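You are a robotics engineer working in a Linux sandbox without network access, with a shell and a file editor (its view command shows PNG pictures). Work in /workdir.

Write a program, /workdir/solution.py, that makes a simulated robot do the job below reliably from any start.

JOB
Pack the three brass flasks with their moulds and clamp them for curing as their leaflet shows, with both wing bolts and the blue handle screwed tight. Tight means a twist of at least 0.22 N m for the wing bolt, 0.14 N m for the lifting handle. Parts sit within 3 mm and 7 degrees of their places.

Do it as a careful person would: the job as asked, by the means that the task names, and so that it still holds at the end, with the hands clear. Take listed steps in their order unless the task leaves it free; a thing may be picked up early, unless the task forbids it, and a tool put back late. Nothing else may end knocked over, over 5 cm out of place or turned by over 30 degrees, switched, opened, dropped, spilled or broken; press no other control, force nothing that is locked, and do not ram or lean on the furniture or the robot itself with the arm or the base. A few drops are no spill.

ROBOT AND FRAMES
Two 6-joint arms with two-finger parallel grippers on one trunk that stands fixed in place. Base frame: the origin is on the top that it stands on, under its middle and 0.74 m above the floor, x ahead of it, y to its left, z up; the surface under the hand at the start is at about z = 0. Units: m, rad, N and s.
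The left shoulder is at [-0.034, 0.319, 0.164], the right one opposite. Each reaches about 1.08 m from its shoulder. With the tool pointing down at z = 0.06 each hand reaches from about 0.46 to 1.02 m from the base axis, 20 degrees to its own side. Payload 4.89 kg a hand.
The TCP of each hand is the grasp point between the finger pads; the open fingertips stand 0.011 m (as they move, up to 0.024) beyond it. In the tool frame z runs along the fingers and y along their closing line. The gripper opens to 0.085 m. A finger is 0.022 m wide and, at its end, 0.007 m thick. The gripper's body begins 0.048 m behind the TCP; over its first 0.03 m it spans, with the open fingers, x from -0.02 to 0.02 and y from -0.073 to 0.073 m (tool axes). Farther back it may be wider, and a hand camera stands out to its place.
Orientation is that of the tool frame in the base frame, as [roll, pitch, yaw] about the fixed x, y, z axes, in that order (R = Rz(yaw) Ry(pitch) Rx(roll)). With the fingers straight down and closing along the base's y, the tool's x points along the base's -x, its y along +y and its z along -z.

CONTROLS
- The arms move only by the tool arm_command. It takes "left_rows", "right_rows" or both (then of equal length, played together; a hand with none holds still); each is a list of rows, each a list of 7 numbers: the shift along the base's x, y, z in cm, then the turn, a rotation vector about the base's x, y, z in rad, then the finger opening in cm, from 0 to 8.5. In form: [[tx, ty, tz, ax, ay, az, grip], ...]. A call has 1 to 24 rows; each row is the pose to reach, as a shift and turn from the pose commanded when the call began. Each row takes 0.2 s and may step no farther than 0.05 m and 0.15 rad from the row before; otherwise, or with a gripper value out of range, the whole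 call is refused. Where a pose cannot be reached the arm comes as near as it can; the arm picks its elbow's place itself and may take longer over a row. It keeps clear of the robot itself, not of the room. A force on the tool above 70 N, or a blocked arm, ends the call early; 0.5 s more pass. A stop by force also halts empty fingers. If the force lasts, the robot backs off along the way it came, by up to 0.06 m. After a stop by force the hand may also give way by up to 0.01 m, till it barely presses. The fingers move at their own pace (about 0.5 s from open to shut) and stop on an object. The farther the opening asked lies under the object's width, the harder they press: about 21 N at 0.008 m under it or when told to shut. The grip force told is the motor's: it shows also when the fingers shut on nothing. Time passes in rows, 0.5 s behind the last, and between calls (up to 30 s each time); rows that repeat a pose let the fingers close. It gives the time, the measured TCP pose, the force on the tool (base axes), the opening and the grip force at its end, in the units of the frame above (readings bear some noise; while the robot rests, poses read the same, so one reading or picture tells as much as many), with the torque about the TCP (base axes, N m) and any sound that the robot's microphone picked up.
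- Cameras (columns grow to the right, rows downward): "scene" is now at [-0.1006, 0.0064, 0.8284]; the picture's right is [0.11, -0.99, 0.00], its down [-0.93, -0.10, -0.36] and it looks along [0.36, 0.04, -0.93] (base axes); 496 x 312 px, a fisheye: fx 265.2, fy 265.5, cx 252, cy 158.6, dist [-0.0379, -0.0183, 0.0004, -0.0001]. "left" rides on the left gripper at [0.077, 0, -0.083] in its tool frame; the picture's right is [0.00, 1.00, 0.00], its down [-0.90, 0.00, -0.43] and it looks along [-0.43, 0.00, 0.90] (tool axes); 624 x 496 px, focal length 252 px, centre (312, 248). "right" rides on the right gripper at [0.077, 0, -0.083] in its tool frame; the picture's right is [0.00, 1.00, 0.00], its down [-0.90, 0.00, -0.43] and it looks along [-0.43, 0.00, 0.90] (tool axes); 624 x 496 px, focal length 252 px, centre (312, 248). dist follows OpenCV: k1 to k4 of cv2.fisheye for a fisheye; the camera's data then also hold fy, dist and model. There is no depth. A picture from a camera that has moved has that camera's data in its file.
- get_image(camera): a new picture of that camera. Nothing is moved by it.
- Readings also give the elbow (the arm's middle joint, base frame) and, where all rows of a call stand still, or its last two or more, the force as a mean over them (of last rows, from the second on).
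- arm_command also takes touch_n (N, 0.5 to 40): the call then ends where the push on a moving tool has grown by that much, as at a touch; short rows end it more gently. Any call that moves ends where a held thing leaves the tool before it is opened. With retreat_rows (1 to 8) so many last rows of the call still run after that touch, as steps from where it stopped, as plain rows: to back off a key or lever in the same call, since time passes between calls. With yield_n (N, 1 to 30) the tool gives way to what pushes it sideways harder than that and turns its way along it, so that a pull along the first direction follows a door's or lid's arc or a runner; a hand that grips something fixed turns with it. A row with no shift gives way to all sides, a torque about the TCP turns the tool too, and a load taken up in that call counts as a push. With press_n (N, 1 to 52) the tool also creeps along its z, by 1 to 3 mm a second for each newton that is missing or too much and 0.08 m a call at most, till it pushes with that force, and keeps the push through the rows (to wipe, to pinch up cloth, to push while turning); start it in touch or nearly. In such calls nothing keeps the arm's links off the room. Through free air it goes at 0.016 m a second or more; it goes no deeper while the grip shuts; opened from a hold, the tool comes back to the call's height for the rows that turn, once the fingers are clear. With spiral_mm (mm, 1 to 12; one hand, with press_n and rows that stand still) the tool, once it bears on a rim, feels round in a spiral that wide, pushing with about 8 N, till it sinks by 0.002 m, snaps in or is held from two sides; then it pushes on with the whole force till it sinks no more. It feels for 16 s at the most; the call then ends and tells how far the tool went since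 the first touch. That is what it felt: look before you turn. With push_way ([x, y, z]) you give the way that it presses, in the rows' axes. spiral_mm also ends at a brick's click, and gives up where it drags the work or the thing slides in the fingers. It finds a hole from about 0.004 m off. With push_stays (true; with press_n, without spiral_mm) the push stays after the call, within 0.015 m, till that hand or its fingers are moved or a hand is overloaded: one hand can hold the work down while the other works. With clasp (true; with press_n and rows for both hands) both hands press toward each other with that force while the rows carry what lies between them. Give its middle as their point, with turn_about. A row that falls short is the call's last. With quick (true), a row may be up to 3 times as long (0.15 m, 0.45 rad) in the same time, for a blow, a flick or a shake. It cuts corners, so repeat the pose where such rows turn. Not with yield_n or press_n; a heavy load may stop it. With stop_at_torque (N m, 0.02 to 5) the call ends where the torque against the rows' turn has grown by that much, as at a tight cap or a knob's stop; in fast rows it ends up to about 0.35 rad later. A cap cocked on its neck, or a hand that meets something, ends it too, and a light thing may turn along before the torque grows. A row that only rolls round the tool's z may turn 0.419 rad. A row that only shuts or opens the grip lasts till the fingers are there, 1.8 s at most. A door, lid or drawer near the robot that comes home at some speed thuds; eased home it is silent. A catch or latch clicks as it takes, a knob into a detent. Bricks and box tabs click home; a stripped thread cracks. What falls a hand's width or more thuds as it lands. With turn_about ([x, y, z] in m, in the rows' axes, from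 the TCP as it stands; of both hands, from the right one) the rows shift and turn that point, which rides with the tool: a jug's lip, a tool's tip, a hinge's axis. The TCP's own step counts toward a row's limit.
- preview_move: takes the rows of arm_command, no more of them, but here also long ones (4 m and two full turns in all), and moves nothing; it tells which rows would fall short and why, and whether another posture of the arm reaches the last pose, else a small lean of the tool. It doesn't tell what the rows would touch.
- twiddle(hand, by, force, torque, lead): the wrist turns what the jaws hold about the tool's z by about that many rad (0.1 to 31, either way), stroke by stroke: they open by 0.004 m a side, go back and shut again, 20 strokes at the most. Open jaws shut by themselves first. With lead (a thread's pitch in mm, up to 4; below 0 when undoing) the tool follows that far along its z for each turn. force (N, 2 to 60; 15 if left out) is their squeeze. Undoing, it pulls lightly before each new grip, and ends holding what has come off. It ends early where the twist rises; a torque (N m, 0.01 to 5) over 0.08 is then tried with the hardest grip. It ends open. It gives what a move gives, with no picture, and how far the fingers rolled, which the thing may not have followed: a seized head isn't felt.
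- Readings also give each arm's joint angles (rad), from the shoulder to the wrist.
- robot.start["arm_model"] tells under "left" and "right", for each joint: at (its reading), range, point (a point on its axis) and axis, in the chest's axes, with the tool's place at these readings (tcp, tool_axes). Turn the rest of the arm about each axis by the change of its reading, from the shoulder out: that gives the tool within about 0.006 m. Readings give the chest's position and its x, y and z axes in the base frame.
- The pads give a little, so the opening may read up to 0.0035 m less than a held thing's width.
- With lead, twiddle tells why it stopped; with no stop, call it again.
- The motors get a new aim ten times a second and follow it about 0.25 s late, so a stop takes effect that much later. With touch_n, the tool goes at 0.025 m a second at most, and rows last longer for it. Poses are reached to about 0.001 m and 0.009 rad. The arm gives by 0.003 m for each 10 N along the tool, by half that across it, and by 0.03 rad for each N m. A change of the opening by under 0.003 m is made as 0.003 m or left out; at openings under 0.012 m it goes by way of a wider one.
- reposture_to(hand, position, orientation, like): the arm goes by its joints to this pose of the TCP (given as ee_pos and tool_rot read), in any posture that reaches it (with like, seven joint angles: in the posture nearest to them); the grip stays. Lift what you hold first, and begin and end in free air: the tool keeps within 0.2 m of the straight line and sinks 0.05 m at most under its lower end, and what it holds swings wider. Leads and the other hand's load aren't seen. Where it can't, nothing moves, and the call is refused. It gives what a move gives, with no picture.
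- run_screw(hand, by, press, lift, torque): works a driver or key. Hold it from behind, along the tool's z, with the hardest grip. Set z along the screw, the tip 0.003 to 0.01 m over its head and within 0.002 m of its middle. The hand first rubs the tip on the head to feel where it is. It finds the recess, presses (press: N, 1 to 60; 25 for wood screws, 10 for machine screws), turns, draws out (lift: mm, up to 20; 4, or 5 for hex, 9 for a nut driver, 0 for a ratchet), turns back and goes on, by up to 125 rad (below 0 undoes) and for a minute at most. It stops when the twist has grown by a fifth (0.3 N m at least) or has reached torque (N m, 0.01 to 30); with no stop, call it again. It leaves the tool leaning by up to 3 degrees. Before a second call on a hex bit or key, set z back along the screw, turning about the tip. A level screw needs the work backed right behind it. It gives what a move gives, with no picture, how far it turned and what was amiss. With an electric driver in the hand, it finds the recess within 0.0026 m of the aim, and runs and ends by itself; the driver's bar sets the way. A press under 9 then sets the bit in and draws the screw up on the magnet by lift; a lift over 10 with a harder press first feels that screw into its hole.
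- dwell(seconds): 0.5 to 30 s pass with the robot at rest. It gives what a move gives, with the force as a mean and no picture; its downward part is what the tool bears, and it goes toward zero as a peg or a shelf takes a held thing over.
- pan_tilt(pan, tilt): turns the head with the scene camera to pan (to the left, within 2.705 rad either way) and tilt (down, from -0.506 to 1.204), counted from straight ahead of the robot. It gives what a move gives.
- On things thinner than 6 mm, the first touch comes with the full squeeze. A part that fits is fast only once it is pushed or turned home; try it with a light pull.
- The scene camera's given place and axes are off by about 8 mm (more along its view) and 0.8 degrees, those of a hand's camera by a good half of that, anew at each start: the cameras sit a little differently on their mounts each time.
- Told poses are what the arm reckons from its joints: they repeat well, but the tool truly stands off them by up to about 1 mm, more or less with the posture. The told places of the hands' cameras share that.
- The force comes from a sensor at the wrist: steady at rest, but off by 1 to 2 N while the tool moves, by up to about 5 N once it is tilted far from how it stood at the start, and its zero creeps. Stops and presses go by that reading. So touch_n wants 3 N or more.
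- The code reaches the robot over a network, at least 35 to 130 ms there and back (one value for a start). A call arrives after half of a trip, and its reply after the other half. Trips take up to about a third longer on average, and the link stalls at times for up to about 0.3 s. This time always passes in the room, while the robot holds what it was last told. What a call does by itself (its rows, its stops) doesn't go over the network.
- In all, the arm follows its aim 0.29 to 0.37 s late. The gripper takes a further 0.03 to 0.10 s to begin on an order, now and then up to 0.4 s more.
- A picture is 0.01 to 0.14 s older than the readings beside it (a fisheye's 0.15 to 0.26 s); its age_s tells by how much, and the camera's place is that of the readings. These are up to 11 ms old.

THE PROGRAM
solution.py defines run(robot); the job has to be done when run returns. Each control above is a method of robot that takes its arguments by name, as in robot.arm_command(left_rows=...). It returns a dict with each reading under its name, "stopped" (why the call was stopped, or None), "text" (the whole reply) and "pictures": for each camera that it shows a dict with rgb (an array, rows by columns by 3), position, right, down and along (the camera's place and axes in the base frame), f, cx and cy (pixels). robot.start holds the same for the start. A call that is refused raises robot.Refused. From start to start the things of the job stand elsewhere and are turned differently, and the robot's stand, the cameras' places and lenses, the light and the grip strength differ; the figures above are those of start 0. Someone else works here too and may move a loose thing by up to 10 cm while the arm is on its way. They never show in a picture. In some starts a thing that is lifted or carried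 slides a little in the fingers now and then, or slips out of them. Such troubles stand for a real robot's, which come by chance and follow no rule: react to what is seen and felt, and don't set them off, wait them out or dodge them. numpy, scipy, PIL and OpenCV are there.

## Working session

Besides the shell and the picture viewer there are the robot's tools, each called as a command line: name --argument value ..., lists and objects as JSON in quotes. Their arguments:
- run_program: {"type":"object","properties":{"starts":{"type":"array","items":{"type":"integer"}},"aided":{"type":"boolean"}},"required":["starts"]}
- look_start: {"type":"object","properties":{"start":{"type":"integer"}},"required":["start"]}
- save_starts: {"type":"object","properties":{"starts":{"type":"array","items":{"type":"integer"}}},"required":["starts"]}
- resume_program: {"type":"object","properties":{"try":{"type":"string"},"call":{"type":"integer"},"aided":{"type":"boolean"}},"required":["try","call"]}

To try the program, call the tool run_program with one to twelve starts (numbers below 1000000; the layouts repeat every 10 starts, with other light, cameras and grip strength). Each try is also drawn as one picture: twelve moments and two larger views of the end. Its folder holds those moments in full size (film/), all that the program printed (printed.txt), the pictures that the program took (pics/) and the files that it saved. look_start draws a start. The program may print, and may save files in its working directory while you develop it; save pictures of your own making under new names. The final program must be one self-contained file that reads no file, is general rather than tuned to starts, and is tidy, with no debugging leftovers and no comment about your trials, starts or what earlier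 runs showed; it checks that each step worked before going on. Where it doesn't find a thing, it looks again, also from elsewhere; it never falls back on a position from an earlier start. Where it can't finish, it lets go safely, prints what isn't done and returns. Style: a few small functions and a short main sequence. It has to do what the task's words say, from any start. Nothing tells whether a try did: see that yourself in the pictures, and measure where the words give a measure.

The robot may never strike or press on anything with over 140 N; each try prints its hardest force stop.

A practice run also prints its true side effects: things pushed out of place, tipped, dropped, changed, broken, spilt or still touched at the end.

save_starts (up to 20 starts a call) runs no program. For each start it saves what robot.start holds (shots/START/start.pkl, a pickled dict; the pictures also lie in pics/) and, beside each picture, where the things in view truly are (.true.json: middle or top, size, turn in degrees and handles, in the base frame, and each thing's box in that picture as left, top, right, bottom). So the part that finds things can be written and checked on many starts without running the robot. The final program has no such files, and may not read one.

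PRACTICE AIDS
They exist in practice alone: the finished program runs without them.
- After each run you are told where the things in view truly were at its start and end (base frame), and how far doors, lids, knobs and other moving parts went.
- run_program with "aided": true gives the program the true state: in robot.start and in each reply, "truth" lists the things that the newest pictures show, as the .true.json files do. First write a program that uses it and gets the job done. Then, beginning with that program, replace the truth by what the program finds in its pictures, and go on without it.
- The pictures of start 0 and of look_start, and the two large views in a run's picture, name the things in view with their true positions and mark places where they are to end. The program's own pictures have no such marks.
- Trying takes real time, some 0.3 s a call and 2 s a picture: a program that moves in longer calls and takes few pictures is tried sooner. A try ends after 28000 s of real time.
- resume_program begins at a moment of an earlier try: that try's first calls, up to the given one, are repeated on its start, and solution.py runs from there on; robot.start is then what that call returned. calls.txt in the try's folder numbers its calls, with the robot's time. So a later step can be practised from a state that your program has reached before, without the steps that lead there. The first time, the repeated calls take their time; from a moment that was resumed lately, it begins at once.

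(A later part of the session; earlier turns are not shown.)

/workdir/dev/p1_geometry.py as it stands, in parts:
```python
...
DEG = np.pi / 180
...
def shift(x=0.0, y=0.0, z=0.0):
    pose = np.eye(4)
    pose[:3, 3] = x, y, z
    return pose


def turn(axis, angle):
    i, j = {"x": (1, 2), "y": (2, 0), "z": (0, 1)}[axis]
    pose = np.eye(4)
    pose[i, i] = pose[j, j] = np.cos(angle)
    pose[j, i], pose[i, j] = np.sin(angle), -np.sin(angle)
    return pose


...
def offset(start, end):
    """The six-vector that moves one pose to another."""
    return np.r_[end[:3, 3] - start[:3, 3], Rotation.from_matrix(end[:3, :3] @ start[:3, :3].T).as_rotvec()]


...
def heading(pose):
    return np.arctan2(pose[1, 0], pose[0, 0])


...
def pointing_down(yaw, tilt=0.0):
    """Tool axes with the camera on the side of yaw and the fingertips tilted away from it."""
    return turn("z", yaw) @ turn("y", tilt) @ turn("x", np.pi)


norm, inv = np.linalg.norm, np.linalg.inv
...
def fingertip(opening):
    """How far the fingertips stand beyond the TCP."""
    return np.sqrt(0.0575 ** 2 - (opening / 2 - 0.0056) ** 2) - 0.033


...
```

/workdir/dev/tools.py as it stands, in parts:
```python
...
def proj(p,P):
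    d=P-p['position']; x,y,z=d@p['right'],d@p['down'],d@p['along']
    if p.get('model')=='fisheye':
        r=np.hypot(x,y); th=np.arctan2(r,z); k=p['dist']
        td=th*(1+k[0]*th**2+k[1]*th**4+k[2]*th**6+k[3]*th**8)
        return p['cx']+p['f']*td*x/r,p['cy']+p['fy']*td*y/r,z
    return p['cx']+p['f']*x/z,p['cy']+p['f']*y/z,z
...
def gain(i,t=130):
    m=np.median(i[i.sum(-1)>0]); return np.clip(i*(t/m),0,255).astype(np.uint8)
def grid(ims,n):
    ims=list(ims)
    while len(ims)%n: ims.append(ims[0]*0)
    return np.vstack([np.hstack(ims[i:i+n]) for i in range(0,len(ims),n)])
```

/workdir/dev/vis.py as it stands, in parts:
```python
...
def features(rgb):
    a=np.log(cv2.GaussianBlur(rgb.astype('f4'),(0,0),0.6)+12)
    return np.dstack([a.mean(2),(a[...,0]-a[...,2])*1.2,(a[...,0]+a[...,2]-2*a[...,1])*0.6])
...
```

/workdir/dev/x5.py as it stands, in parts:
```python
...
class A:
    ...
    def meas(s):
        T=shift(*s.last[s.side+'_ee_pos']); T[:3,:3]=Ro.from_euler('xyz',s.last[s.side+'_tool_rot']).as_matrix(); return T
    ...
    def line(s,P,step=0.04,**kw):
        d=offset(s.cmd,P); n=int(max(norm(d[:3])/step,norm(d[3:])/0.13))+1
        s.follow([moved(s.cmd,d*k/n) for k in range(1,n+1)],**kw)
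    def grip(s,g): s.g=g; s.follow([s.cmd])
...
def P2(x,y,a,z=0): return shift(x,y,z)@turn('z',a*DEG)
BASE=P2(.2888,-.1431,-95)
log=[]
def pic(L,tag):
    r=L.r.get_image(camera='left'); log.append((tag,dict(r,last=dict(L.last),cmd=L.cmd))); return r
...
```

```bash
cd /workdir; cut -c1-330 runs/010_start0/printed.txt | grep -v "^back\|^right_\|^chest\|^head" | head -30
```

```text
start  t 329.1 yaw 84.9 z 0.2188 Fz 1.5 Tz 0.010 w 0.0341 g 18.3 stopped in row 1 (left hand): the force on the tool changed by as much 
turn   t 331.6 yaw -23.7 z 0.2185 Fz 0.6 Tz 0.040 w 0.0341 g 19.2  
grip   t 338.9 yaw -63.0 z 0.2182 Fz 0.4 Tz 0.010 w 0.0341 g 20.4  
turn   t 339.9 yaw -82.1 z 0.2181 Fz 1.2 Tz 0.040 w 0.0341 g 20.3 stopped in row 3 (left hand): the torque grew by the amount asked; the 
    truth [('k half', 0.026, -95.0), ('p base', 0.031, -95.0), ('k half', 0.039, -95.0), ('sk lid', 0.051, -95.0), ('k half', 0.069, -95.0), ('k half', 0.082, -95.0), ('sk lid', 0.094, -95.0), ('k half', 0.112, -95.0), ('k half', 0.125, -95.0), ('sk lid', 0.137, -95.0), (' plate', 0.151, -98.0), ('spring', 0.168, -75.0), ('sprin
grip   t 344.4 yaw -59.6 z 0.2181 Fz 1.5 Tz 0.000 w 0.0341 g 20.8  
press  t 345.9 yaw -59.6 z 0.2079 Fz 20.0 Tz -0.010 w 0.0335 g 20.5  
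ints allow a turn about the tool's z of: [6.109, 0.0]
step   t 346.9 yaw -62.5 z 0.2006 Fz 19.1 Tz 0.050 w 0.0335 g 20.5  
step   t 347.9 yaw -65.4 z 0.1951 Fz 20.1 Tz 0.040 w 0.0331 g 21.2  
step   t 348.8 yaw -68.0 z 0.1890 Fz 19.0 Tz 0.030 w 0.0341 g 20.0  
step   t 350.0 yaw -71.1 z 0.1771 Fz 7.7 Tz 0.000 w 0.0331 g 14.5  
step   t 350.9 yaw -73.9 z 0.1769 Fz 20.4 Tz 0.040 w 0.0331 g 13.9  
step   t 351.9 yaw -76.5 z 0.1769 Fz 32.0 Tz 0.110 w 0.0335 g 12.7  
step   t 352.8 yaw -79.3 z 0.1765 Fz 38.4 Tz 0.170 w 0.0335 g 13.8  
step   t 353.8 yaw -82.2 z 0.1765 Fz 38.7 Tz 0.220 w 0.0335 g 13.8  
step   t 354.7 yaw -84.9 z 0.1766 Fz 40.4 Tz 0.210 w 0.0335 g 13.9  
step   t 355.6 yaw -87.8 z 0.1766 Fz 40.1 Tz 0.200 w 0.0331 g 14.2  
step   t 356.6 yaw -90.6 z 0.1766 Fz 40.5 Tz 0.220 w 0.0331 g 14.2  
step   t 357.5 yaw -93.4 z 0.1766 Fz 40.4 Tz 0.220 w 0.0331 g 13.9  
step   t 358.5 yaw -96.2 z 0.1766 Fz 39.8 Tz 0.270 w 0.0331 g 14.1  
step   t 359.4 yaw -99.3 z 0.1766 Fz 40.1 Tz 0.300 w 0.0331 g 13.9  
    truth [('k half', 0.026, -95.0), ('p base', 0.031, -95.0), ('k half', 0.039, -95.0), ('sk lid', 0.051, -95.0), ('k half', 0.069, -95.0), ('k half', 0.082, -96.0), ('sk lid', 0.094, -95.0), ('k half', 0.112, -96.0), ('k half', 0.125, -96.0), ('sk lid', 0.137, -96.0), (' plate', 0.151, -98.0), ('spring', 0.168, -76.0), ('sprin
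```

```bash
cd /workdir; cat > dev/e9.py <<'E'
def show(r):
    T=r['truth']['things'] if isinstance(r['truth'],dict) else r['truth']
    print('    truth',[(t['name'][-5:],t['centre'],t['yaw'],t['tilt']) for t in sorted(T,key=lambda t:t['centre'][2]) if norm(np.array(t['centre'][:2])-BASE[:2,3])<0.08 and any(k in t['name'] for k in('plate','handle','bolt'))])
def tq(L,tag): l=L.last; print('%-6s t %.1f yaw %.1f z %.4f F %s Tz %.3f w %.4f g %.1f %s %s'%(tag,l['clock'],heading(L.meas())/DEG,l['left_ee_pos'][2],np.round(l['left_force'],1),l['left_ft_torque'][2],l['left_grip_width'],l['left_grasp_force'],(l['stopped'] or '')[:55],l.get('sound','')))
def roll(L,by,step=0.41,lead=0,**kw):
    n=int(abs(by)/step)+1; P=L.cmd; rows=[[0,0,-lead*100*by*k/n/2/np.pi,0,0,-by*k/n,L.g*100] for k in range(1,n+1)]
    L.last=L.r.arm_command(left_rows=rows,**kw); L.cmd=shift(z=-lead*by/2/np.pi)@P@turn('z',by)
    if L.last['stopped'] or 'press_n' in kw: L.cmd=shift(*P[:2,3],L.meas()[2,3])@pointing_down(heading(L.meas()))
def bolt(L,B,tilt,end):
    G=turn('z',np.pi)@shift(z=.147+fingertip(.043)*np.cos(tilt*DEG))@pointing_down(0,tilt*DEG)
    L.g=.053; L.line(shift(z=.1)@L.cmd); L.line(shift(-.04,.08,.1)@B@G); L.line(shift(z=.04)@B@G); pic(L,'above bolt'); L.line(B@G,touch_n=8); L.grip(.035); tq(L,'grip')
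    L.line(shift(z=.04)@B@G); L.line(shift(-.05,.09,.06)@B@G); pic(L,'bolt held');  L.line(shift(-.06,.14,.21)@B@G)
    Q=BASE@shift(end*.06,0,.181-.005)@G
    L.line(shift(z=.035)@Q); L.line(shift(z=.01)@Q); show(pic(L,'hover bolt')); L.line(shift(z=-.14)@Q,touch_n=6); tq(L,'touch'); print('dz',L.meas()[2,3]-Q[2,3]); show(pic(L,'seat bolt'))
    L.grip(.056); L.line(shift(z=.02)@L.cmd); pic(L,'released')
def screw(L,end):
    L.g=.056; P=BASE@shift(end*.06,0,.2225)@turn('z',np.pi)@pointing_down(0); L.line(shift(z=.03)@P); L.line(P,touch_n=6); roll(L,-1e-3)
    for k in range(14):
        L.grip(.036); roll(L,np.pi*0.75,lead=.00125,stop_at_torque=0.09); tq(L,'turn')
        if L.last['stopped']: break
        L.grip(.056); pass
        L.grip(.036); roll(L,np.pi*0.25,lead=.00125,stop_at_torque=0.09)
        if L.last['stopped']: tq(L,'turn2'); break
        L.grip(.056); roll(L,-np.pi)
    show(pic(L,'snug'))
def run(robot):
    L=A(robot,'left',0.024)
    try:
        L.grip(.043)
        bolt(L,P2(.4752,-.3195,-101),0,-1)
        bolt(L,P2(.4553,-.4222,-101),20,1)
        for end in (1,-1):
            print('== bolt',end); L.g=.056; L.line(shift(z=.04)@L.cmd); P=BASE@shift(end*.06,0,.2225)@turn('z',np.pi)@pointing_down(0); L.line(shift(z=.04)@P); L.line(P,touch_n=6)
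            for k in range(14):
                L.grip(.036); roll(L,np.pi,lead=.00125,stop_at_torque=0.09); tq(L,'turn')
                if L.last['stopped']: break
                L.grip(.056); roll(L,-np.pi)
            show(pic(L,'snug'))
            for k in range(14):
                roll(L,0.07,lead=.00125); tq(L,'step')
                if abs(L.last['left_ft_torque'][2])>0.36: break
            L.grip(.056); show(pic(L,'tight'))
        print('== handle'); L.line(shift(z=.04)@L.cmd); P=BASE@shift(0,0,.2185)@turn('z',np.pi)@pointing_down(0); L.g=.043; L.line(shift(z=.04)@P); L.line(P,touch_n=6)
        for k in range(10):
            L.grip(.026); roll(L,np.pi,lead=.00125,stop_at_torque=0.09); tq(L,'turn')
            if L.last['stopped']: break
            L.grip(.043); roll(L,-np.pi)
        for k in range(10):
            roll(L,0.07,lead=.00125); tq(L,'step')
            if abs(L.last['left_ft_torque'][2])>0.26: break
        L.grip(.043); L.line(shift(z=.06)@L.cmd); show(pic(L,'done'))
    finally: pickle.dump(log,open('log.pkl','wb'))
E
cat dev/p1_geometry.py dev/x5.py dev/e9.py > solution.py
```

```text
(no output)
```

resume_program --try "runs/008_start0" --call 279 --aided true

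```text
start 0: the program ran to its end; ended at 718 s after 218 calls; force stops 0; side effects: none; picture: runs/011_start0/film.png
truly, at the start (base frame, m): flask clamp base middle [0.289, -0.143, 0.031], turned -95.0 degrees; lower flask half middle [0.129, -0.122, 0.015], turned -56.0 degrees; bridge mould middle [0.326, 0.129, 0.013], turned -81.0 degrees; upper flask half middle [0.178, -0.299, 0.009], turned -56.0 degrees; flask lid middle [0.228, -0.459, 0.006], turned -81.0 degrees; lower flask half middle [0.349, 0.005, 0.015], turned -83.0 degrees; bridge mould middle [0.407, 0.123, 0.013], turned -104.0 degrees; upper flask half middle [0.281, -0.317, 0.009], turned -99.0 degrees; flask lid middle [0.355, -0.468, 0.006], turned -68.0 degrees; lower flask half middle [0.419, -0.003, 0.015], turned -90.0 degrees; bridge mould middle [0.163, 0.111, 0.013], turned -114.0 degrees; upper flask half middle [0.495, -0.095, 0.009], turned -83.0 degrees; flask lid middle [0.457, -0.214, 0.006], turned -79.0 degrees; pressure plate middle [0.376, -0.156, 0.01], turned -96.0 degrees; clamp spring middle [0.478, 0.027, 0.013], turned -68.0 degrees; clamp spring middle [0.479, 0.126, 0.013], turned -75.0 degrees
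truly, at the end (base frame, m): flask clamp base middle [0.287, -0.143, 0.031], turned -95.0 degrees; lower flask half middle [0.286, -0.144, 0.112], turned -95.0 degrees; upper flask half middle [0.286, -0.143, 0.082], turned -96.0 degrees; flask lid middle [0.286, -0.144, 0.094], turned -95.0 degrees; lower flask half middle [0.286, -0.143, 0.026], turned -95.0 degrees; upper flask half middle [0.286, -0.143, 0.039], turned -96.0 degrees; flask lid middle [0.286, -0.144, 0.137], turned -96.0 degrees; lower flask half middle [0.287, -0.143, 0.069], turned -95.0 degrees; upper flask half middle [0.286, -0.144, 0.125], turned -95.0 degrees; flask lid middle [0.286, -0.143, 0.051], turned -95.0 degrees; pressure plate middle [0.287, -0.143, 0.151], turned -95.0 degrees; clamp spring middle [0.282, -0.203, 0.168], turned -72.0 degrees; wing bolt middle [0.293, -0.083, 0.128], turned 44.0 degrees; wing bolt middle [0.282, -0.203, 0.127], turned -101.0 degrees; lifting handle middle [0.287, -0.143, 0.177], turned -95.0 degrees; bolt rack middle [0.467, -0.371, 0.017], turned -101.0 degrees
w 0.0439 g 20.3  
step   t 621.2 yaw -28.1 z 0.2156 F [-0.3  3.5  0. ] Tz 0.110 w 0.0439 g 20.5  
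step   t 622.2 yaw -32.1 z 0.2156 F [-0.2  4.   1.1] Tz 0.120 w 0.0439 g 20.6  
step   t 623.1 yaw -36.0 z 0.2156 F [-0.4  4.3  0.9] Tz 0.120 w 0.0439 g 20.2  
step   t 624.1 yaw -40.1 z 0.2155 F [-1.2  3.   0.5] Tz 0.110 w 0.0439 g 20.3  
step   t 625.0 yaw -44.2 z 0.2155 F [-0.4  3.7  0.2] Tz 0.140 w 0.0439 g 20.2  
step   t 626.0 yaw -46.8 z 0.2154 F [2.7 4.  0.3] Tz 0.120 w 0.0439 g 20.5  
step   t 626.9 yaw -46.9 z 0.2154 F [5.  7.5 0.5] Tz 0.040 w 0.0439 g 20.0  
    truth [(' bolt', [0.282, -0.203, 0.127], -101.0, 0), (' bolt', [0.292, -0.083, 0.128], 43.0, 0), ('plate', [0.287, -0.143, 0.151], -95.0, 0), ('andle', [0.287, -0.143, 0.181], -100.0, 0)]
== handle
SHORT [-0.0037 -0.0006 -0.0001  0.0108 -0.0113  0.094 ] None 
right_joint angles: [1.349, 0.002, 0.0, 0.394, 0.396, 1.573, 1.349]
right_elbow: [0.053, -0.4181, 0.589]
left joints allow a turn about the tool's z of: [0.0, -6.109]
chest position: [0.0, -0.0001, 0.164]
chest axes: [[1.0, 0.0, 0.0], [0.0, 1.0, 0.0], [0.0, 0.0, 1.0]]
head pan, tilt: [0.106, 1.201]
turn   t 640.6 yaw -50.6 z 0.2182 F [-3.8  6.8  1.8] Tz 0.020 w 0.0341 g 20.1  
turn   t 650.2 yaw -50.8 z 0.2177 F [-4.8  6.8  1.3] Tz 0.030 w 0.0341 g 20.2  
turn   t 659.9 yaw -50.8 z 0.2173 F [-4.6  6.7  1.9] Tz 0.040 w 0.0335 g 20.2  
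turn   t 669.2 yaw -51.0 z 0.2167 F [-4.3  6.8  1.7] Tz 0.030 w 0.0335 g 20.5  
turn   t 677.7 yaw -50.7 z 0.2162 F [-5.4  9.7  2. ] Tz 0.040 w 0.0335 g 20.9  
turn   t 686.5 yaw -50.9 z 0.2156 F [-4.1  7.1  3.6] Tz 0.030 w 0.0335 g 20.3  
turn   t 694.7 yaw -50.8 z 0.2151 F [-4.5  6.7  3.6] Tz 0.040 w 0.0335 g 20.3  
turn   t 704.1 yaw -51.0 z 0.2142 F [-4.4  6.1  0.9] Tz 0.040 w 0.0335 g 20.5  
turn   t 711.0 yaw 109.7 z 0.2143 F [-0.1  0.   0.2] Tz -0.130 w 0.0335 g 20.6 stopped in row 3 (left hand): the torque grew by the am 
step   t 711.9 yaw 107.8 z 0.2143 F [-0.3 -0.7  0.7] Tz 0.180 w 0.0335 g 19.6  
step   t 712.9 yaw 103.6 z 0.2143 F [-0.6 -0.6 -0.3] Tz 0.220 w 0.0335 g 20.3  
step   t 713.8 yaw 99.9 z 0.2143 F [ 0.2 -0.7  0. ] Tz 0.260 w 0.0335 g 20.8  
step   t 714.7 yaw 95.7 z 0.2142 F [-0.1 -1.1  0.1] Tz 0.250 w 0.0335 g 20.5  
step   t 715.7 yaw 92.1 z 0.2142 F [-0.5 -0.9  0.3] Tz 0.410 w 0.0335 g 20.8  
    truth [(' bolt', [0.282, -0.203, 0.127], -101.0, 0), (' bolt', [0.293, -0.083, 0.128], 44.0, 0), ('plate', [0.287, -0.143, 0.151], -95.0, 0), ('andle', [0.287, -0.143, 0.177], -95.0, 0)]
```

```bash
cd /workdir; cut -c1-230 runs/011_start0/printed.txt | grep -v "^back\|^right_\|^chest\|^head" | head -45
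```

```text
grip   t 338.2 yaw 78.9 z 0.1695 F [ 0.3 -0.3  0.8] Tz 0.020 w 0.0439 g 17.6  
    truth [('plate', [0.289, -0.142, 0.151], -95.0, 0), ('andle', [0.289, -0.142, 0.181], -95.0, 0), (' bolt', [0.294, -0.084, 0.267], -5.0, 1)]
touch  t 351.4 yaw 84.8 z 0.2221 F [-0.2  0.   0.9] Tz 0.000 w 0.0439 g 17.6 stopped in row 4 (left hand): the force on the tool cha 
dz -0.1231579406058532
    truth [(' bolt', [0.293, -0.083, 0.135], -5.0, 0), ('plate', [0.288, -0.142, 0.151], -96.0, 0), ('andle', [0.288, -0.142, 0.181], -96.0, 0)]
grip   t 362.3 yaw 79.2 z 0.1686 F [-0.3 -0.8  2.4] Tz 0.040 w 0.0439 g 16.7  
    truth [(' bolt', [0.293, -0.083, 0.135], -5.0, 0), ('plate', [0.288, -0.142, 0.151], -96.0, 0), ('andle', [0.288, -0.142, 0.181], -96.0, 0), (' bolt', [0.284, -0.203, 0.267], -5.0, 1)]
touch  t 375.3 yaw 85.0 z 0.2222 F [-0.1 -0.1  2.2] Tz 0.060 w 0.0439 g 17.1 stopped in row 4 (left hand): the force on the tool cha 
dz -0.12171562254121127
    truth [(' bolt', [0.294, -0.083, 0.135], -5.0, 0), (' bolt', [0.284, -0.202, 0.135], -6.0, 0), ('plate', [0.289, -0.142, 0.151], -95.0, 0), ('andle', [0.289, -0.142, 0.181], -95.0, 0)]
== bolt 1
turn   t 387.6 yaw -54.1 z 0.2228 F [5.1 2.8 0.3] Tz 0.030 w 0.0439 g 20.8  
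turn   t 396.0 yaw -53.9 z 0.2222 F [4.5 0.1 0.4] Tz 0.060 w 0.0439 g 20.3  
turn   t 405.2 yaw -53.8 z 0.2215 F [ 4.4 -0.1  0.6] Tz 0.040 w 0.0439 g 20.5  
turn   t 413.4 yaw -54.0 z 0.2206 F [ 4.9 -0.4  0.5] Tz 0.040 w 0.0439 g 20.7  
turn   t 422.7 yaw -54.0 z 0.2200 F [ 5.1 -0.1  0.4] Tz -0.010 w 0.0439 g 20.6  
turn   t 432.0 yaw -53.7 z 0.2195 F [ 4.7 -0.6 -0.1] Tz 0.040 w 0.0439 g 20.4  
turn   t 440.9 yaw -53.7 z 0.2191 F [ 4.8 -0.8  0.1] Tz 0.040 w 0.0439 g 21.0  
turn   t 449.0 yaw -53.7 z 0.2185 F [4.1 0.1 0.2] Tz 0.030 w 0.0439 g 20.9  
turn   t 457.8 yaw -53.9 z 0.2177 F [ 4.9 -0.4  0.3] Tz 0.050 w 0.0439 g 20.4  
turn   t 466.7 yaw -53.9 z 0.2170 F [ 2.4 -0.5  0.4] Tz 0.040 w 0.0439 g 20.5  
turn   t 475.2 yaw -53.9 z 0.2163 F [ 2.1 -0.2  0.4] Tz 0.030 w 0.0439 g 20.3  
turn   t 483.7 yaw -54.0 z 0.2155 F [ 2.2 -1.1  0.3] Tz 0.030 w 0.0439 g 20.5  
turn   t 490.2 yaw 41.7 z 0.2151 F [ 0.8 -0.7  0.2] Tz -0.120 w 0.0439 g 20.4 stopped in row 5 (left hand): the torque grew by the am 
    truth [(' bolt', [0.282, -0.203, 0.128], -49.0, 0), (' bolt', [0.295, -0.084, 0.135], -6.0, 0), ('plate', [0.288, -0.143, 0.151], -96.0, 0), ('andle', [0.288, -0.143, 0.181], -96.0, 0)]
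step   t 491.2 yaw 38.6 z 0.2151 F [-0.7  0.4  0.7] Tz 0.160 w 0.0439 g 20.4  
step   t 492.2 yaw 34.5 z 0.2151 F [-0.4 -0.3  0.3] Tz 0.160 w 0.0439 g 20.7  
step   t 493.1 yaw 30.6 z 0.2150 F [-0.9 -0.1  0.9] Tz 0.170 w 0.0439 g 20.4  
step   t 494.0 yaw 26.5 z 0.2150 F [-0.1  0.   1.1] Tz 0.180 w 0.0439 g 20.8  
step   t 495.0 yaw 22.5 z 0.2150 F [-0.7 -0.3  0.9] Tz 0.180 w 0.0439 g 20.7  
step   t 495.9 yaw 18.5 z 0.2150 F [-0.5  0.1  0.7] Tz 0.190 w 0.0439 g 20.6  
step   t 496.9 yaw 14.5 z 0.2150 F [-0.3  0.1  0.7] Tz 0.190 w 0.0439 g 20.2  
step   t 497.8 yaw 10.6 z 0.2150 F [-1.  -0.3  1.1] Tz 0.210 w 0.0439 g 20.0  
step   t 498.8 yaw 6.6 z 0.2150 F [ 0.1 -1.2 -0.2] Tz 0.210 w 0.0439 g 20.6  
step   t 499.7 yaw 2.6 z 0.2149 F [-0.5 -0.3  0.2] Tz 0.230 w 0.0439 g 21.1  
step   t 500.6 yaw -1.6 z 0.2149 F [ 0.1 -0.6  0.2] Tz 0.220 w 0.0439 g 20.5  
step   t 501.6 yaw -5.4 z 0.2149 F [-0.2 -0.4  0.3] Tz 0.210 w 0.0439 g 20.2  
step   t 502.5 yaw -9.4 z 0.2149 F [ 0.  -0.3  0.5] Tz 0.240 w 0.0439 g 20.7  
step   t 503.5 yaw -13.4 z 0.2149 F [ 0.  -0.8  0.4] Tz 0.250 w 0.0439 g 19.9  
    truth [(' bolt', [0.282, -0.203, 0.127], -103.0, 0), (' bolt', [0.295, -0.084, 0.135], -6.0, 0), ('plate', [0.288, -0.144, 0.151], -96.0, 1), ('andle', [0.288, -0.144, 0.181], -96.0, 1)]
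== bolt -1
turn   t 516.5 yaw -46.5 z 0.2230 F [6.7 3.9 2.1] Tz 0.050 w 0.0439 g 20.0  
turn   t 524.9 yaw -46.5 z 0.2221 F [6.7 3.1 0.4] Tz 0.040 w 0.0439 g 20.0  
turn   t 534.2 yaw -46.5 z 0.2216 F [6.8 3.8 2.8] Tz 0.040 w 0.0439 g 20.3  
turn   t 542.2 yaw -46.6 z 0.2210 F [4.6 3.9 2.3] Tz 0.030 w 0.0439 g 20.2  
```

```bash
cd /workdir; python - <<'E'
import sys; sys.path.insert(0,'/workdir')
from dev.tools import *
A=pickle.load(open('runs/008_start0/log.pkl','rb')); B=pickle.load(open('runs/011_start0/log.pkl','rb'))
print([(i,t) for i,(t,_) in enumerate(B)])
def c(L,i,x,y,s=200): 
    im=gain(L[i][1]['pictures']['left']['rgb'][...,::-1],120)[y:y+s,x:x+s]; return cv2.resize(im,(480,480),interpolation=cv2.INTER_CUBIC)
cv2.imwrite('tmp/a.png',grid([c(A,13,190,100,260),c(A,14,200,130,240),c(B,0,200,130,240),c(B,5,200,130,240),c(B,1,200,140,240),c(B,6,200,140,240),c(B,9,150,100,320),c(B,14,150,100,320)],4))
E
```

```text
[(0, 'above bolt'), (1, 'bolt held'), (2, 'hover bolt'), (3, 'seat bolt'), (4, 'released'), (5, 'above bolt'), (6, 'bolt held'), (7, 'hover bolt'), (8, 'seat bolt'), (9, 'released'), (10, 'snug'), (11, 'tight'), (12, 'snug'), (13, 'tight'), (14, 'done')]
```

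View /workdir/tmp/a.png

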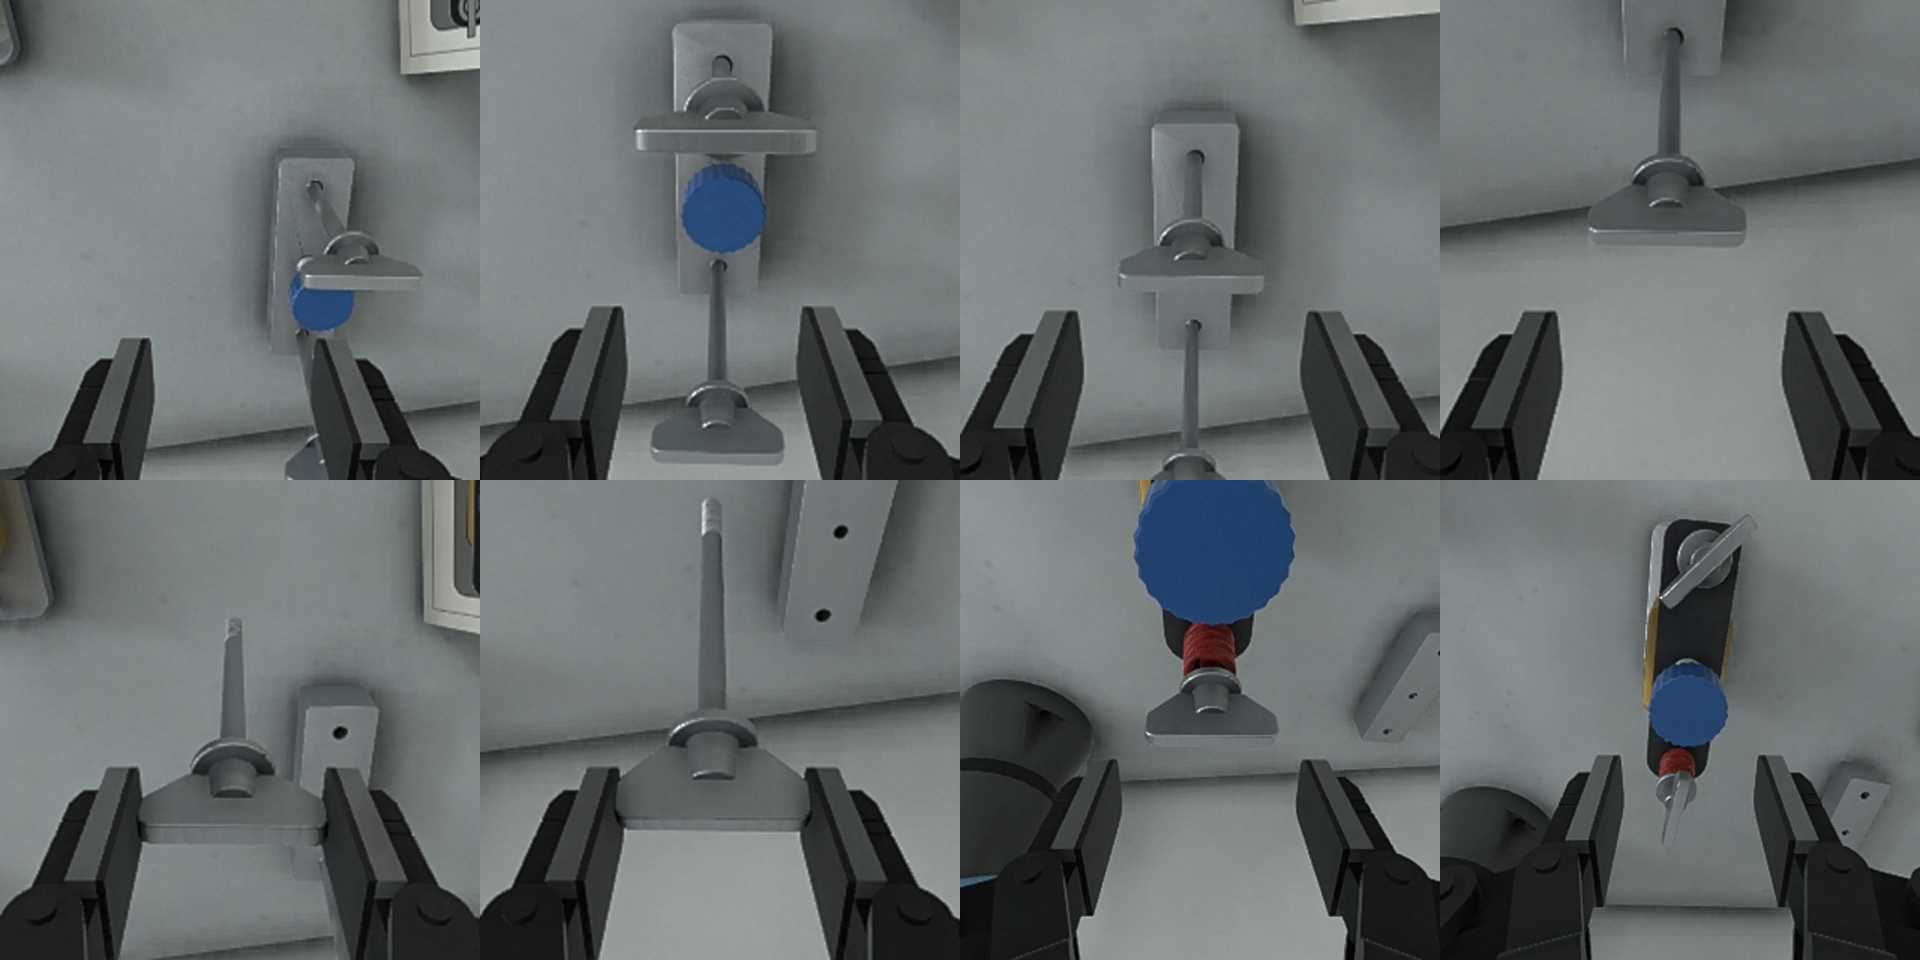

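```bash
cd /workdir; cat > dev/q2.py <<'E'
import sys; sys.path.insert(0,'/workdir')
from dev.tools import *
from dev.p1_geometry import *
from dev.vis import features
st={}
for s in range(10):
    L=pickle.load(open(f'runs/006_start{s}/log.pkl','rb')); o=[]
    for t,r in L[1:12]:
        p=r['pictures']['left']; C=shift(*p['position']); C[:3,:3]=np.c_[p['right'],p['down'],p['along']]
        T=shift(*r['last']['left_ee_pos']); T[:3,:3]=Rotation.from_euler('xyz',r['last']['left_tool_rot']).as_matrix()
        N=shift(.077,0,-.083)@turn('y',-.4443)@turn('z',np.pi/2)
        o.append(offset(N,inv(T)@C))
    r0=L[0][1]; p=r0['pictures']['right']; C=shift(*p['position']); C[:3,:3]=np.c_[p['right'],p['down'],p['along']]; T=shift(*r0['right_ee_pos']); T[:3,:3]=Rotation.from_euler('xyz',r0['right_tool_rot']).as_matrix()
    print(s,(np.mean(o,0)*1000).round(2),(np.std(o,0)*1000).round(2),(offset(N,inv(T)@C)*1000).round(1),p['f'],L[1][1]['pictures']['left']['f'],L[1][1]['pictures']['left']['cx'],list(p)[7:])
    for t,r in L[1:4]:
        p=r['pictures']['left']; F=features(p['rgb']); m=np.median(F[60:280,150:470].reshape(-1,3),0)
        for th in (r['truth']['things'] if isinstance(r['truth'],dict) else r['truth']):
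            k=th['name']; a=np.radians(th['yaw']); d={'bridge mould':.023,'flask lid':.032,'pressure plate':.03,'flask clamp base':.035,'clamp spring':.0085,'lower flask half':.02,'lifting handle':0}.get(k)
            if d is None: continue
            u,v,w=proj(p,np.array([th['centre'][0]+d*np.cos(a),th['centre'][1]+d*np.sin(a),min(th['foot_top_z'][1],.015) if k not in('clamp spring','lifting handle') else th['foot_top_z'][1]]))
            if 20<u<600 and 20<v<275: st.setdefault(k,[]).append(F[int(v)-1:int(v)+2,int(u)-1:int(u)+2].mean((0,1))-m)
for k,a in st.items():
    a=np.array(a)
    if 'mould' in k:
        h=np.degrees(np.arctan2(a[:,2],a[:,1]))
        for n,mm in(('blue',a[:,1]<-.1),('yellow',a[:,1]>.7),('pink',(a[:,1]>-.1)&(a[:,1]<.7))): print(n,np.percentile(a[mm],[5,50,95],axis=0).round(2).T.tolist())
    else: print(k,len(a),np.percentile(a,[5,50,95],axis=0).round(2).T.tolist())
print(L[1][1]['last']['text'])
E
python dev/q2.py
```

```text
0 [-0.1  -0.5   0.88  0.63 -0.19 -0.32] [0.38 0.22 0.21 1.22 1.12 0.66] [-0.7 -0.2 -0.4 -1.1  0.1  0.5] 252.3 252.3 312.0 ['age_s', 'rgb']
1 [ 0.38 -0.41  0.89 -0.59 -2.04 -0.04] [0.39 0.48 0.39 1.85 1.08 0.44] [-0.6 -1.  -0.7  1.1 -1.1 -0.2] 252.3 252.3 312.0 ['age_s', 'rgb']
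2 [-0.01  0.36  0.65  0.02 -0.67 -2.27] [0.39 0.28 0.26 1.21 0.94 0.6 ] [ 0.7 -0.1 -0.2 -0.9 -0.6 -3.4] 252.3 252.3 312.0 ['age_s', 'rgb']
3 [-0.08  0.4   0.75  0.32 -0.89 -0.45] [0.49 0.31 0.2  1.21 1.21 0.67] [ 0.2  0.1 -0.3 -0.2  1.6 -0.4] 252.3 252.3 312.0 ['age_s', 'rgb']
4 [ 0.17 -0.38  0.68  0.15 -0.89 -0.33] [0.35 0.3  0.2  0.92 1.36 0.66] [-0.3 -0.4 -0.3 -0.2 -1.4 -0.2] 252.3 252.3 312.0 ['age_s', 'rgb']
5 [-0.45  0.05  0.83  0.   -0.82  0.39] [0.36 0.45 0.17 1.05 0.65 0.7 ] [-0.1  0.5 -0.5 -0.8 -0.3  0.9] 252.3 252.3 312.0 ['age_s', 'rgb']
6 [-0.21 -0.29  0.84  0.07 -0.93 -0.43] [0.45 0.44 0.22 1.01 0.72 0.8 ] [-0.7  0.5 -0.4  1.3 -0.7 -0.9] 252.3 252.3 312.0 ['age_s', 'rgb']
7 [-0.11  0.48  0.81 -0.14 -0.52  0.61] [0.45 0.28 0.23 0.89 1.09 0.56] [ 0.8  0.3 -0.7  0.4 -0.5  0.4] 252.3 252.3 312.0 ['age_s', 'rgb']
8 [ 0.37  0.07  0.66  0.1  -0.59 -1.02] [0.27 0.41 0.23 1.   0.57 0.44] [ 0.  -0.6 -0.6  0.   0.6 -0. ] 252.3 252.3 312.0 ['age_s', 'rgb']
9 [-0.14 -0.57  0.96 -0.6  -0.55 -1.69] [0.7  0.3  0.25 1.45 0.84 0.56] [-0.7  0.1 -0.3 -1.5 -1.4 -3.2] 252.3 252.3 312.0 ['age_s', 'rgb']
blue [[-0.28, -0.02, 0.1], [-0.41, -0.39, -0.32], [0.06, 0.08, 0.09]]
yellow [[-0.55, 0.04, 0.17], [0.84, 0.95, 1.01], [-0.3, -0.28, -0.23]]
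pink [[-0.03, 0.16, 0.28], [0.24, 0.44, 0.45], [0.1, 0.16, 0.17]]
lower flask half 50 [[-0.66, -0.38, -0.13], [0.74, 0.81, 0.94], [-0.21, -0.17, -0.16]]
clamp spring 32 [[-1.01, -0.44, -0.16], [0.05, 0.68, 1.22], [0.02, 0.31, 0.53]]
flask clamp base 19 [[-0.08, 0.03, 0.17], [-0.06, -0.02, -0.0], [0.0, 0.01, 0.03]]
pressure plate 19 [[-0.87, -0.78, -0.69], [-0.04, -0.03, 0.0], [0.01, 0.02, 0.04]]
flask lid 11 [[-0.56, -0.15, -0.13], [0.75, 0.78, 0.79], [-0.18, -0.17, -0.16]]
clock: 9.8
left_ee_pos: [0.3001, 0.1197, 0.3005]
left_tool_rot: [3.142, 0.0, 1.569]
left_force: [0.1, -0.3, -0.4]
left_mean force: [0.38, -0.34, -0.49]
left_ft_torque: [0.03, -0.01, 0.0]
left_grip_width: 0.0853
left_grasp_force: 0.0
left_joint angles: [0.539, -0.312, 0.0, 1.95, 1.637, 1.571, -1.033]
left_elbow: [-0.056, 0.4811, 0.5678]
right_ee_pos: [-0.0154, -0.1442, 0.7077]
right_tool_rot: [3.138, 0.0, 3.139]
right_force: [0.6, 0.0, -0.3]
right_mean force: [0.78, -0.14, -0.23]
right_ft_torque: [0.01, 0.1, 0.0]
right_grip_width: 0.0853
right_grasp_force: 0.1
right_joint angles: [1.349, -0.005, 0.0, 0.408, 0.407, 1.569, 1.349]
right_elbow: [0.0528, -0.4212, 0.589]
left joints allow a turn about the tool's z of: [1.92, -4.014]
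chest position: [-0.0001, -0.0001, 0.1639]
chest axes: [[1.0, 0.0, 0.0], [0.0, 1.0, 0.0], [0.0, 0.0, 1.0]]
head pan, tilt: [-0.679, 1.201]
```

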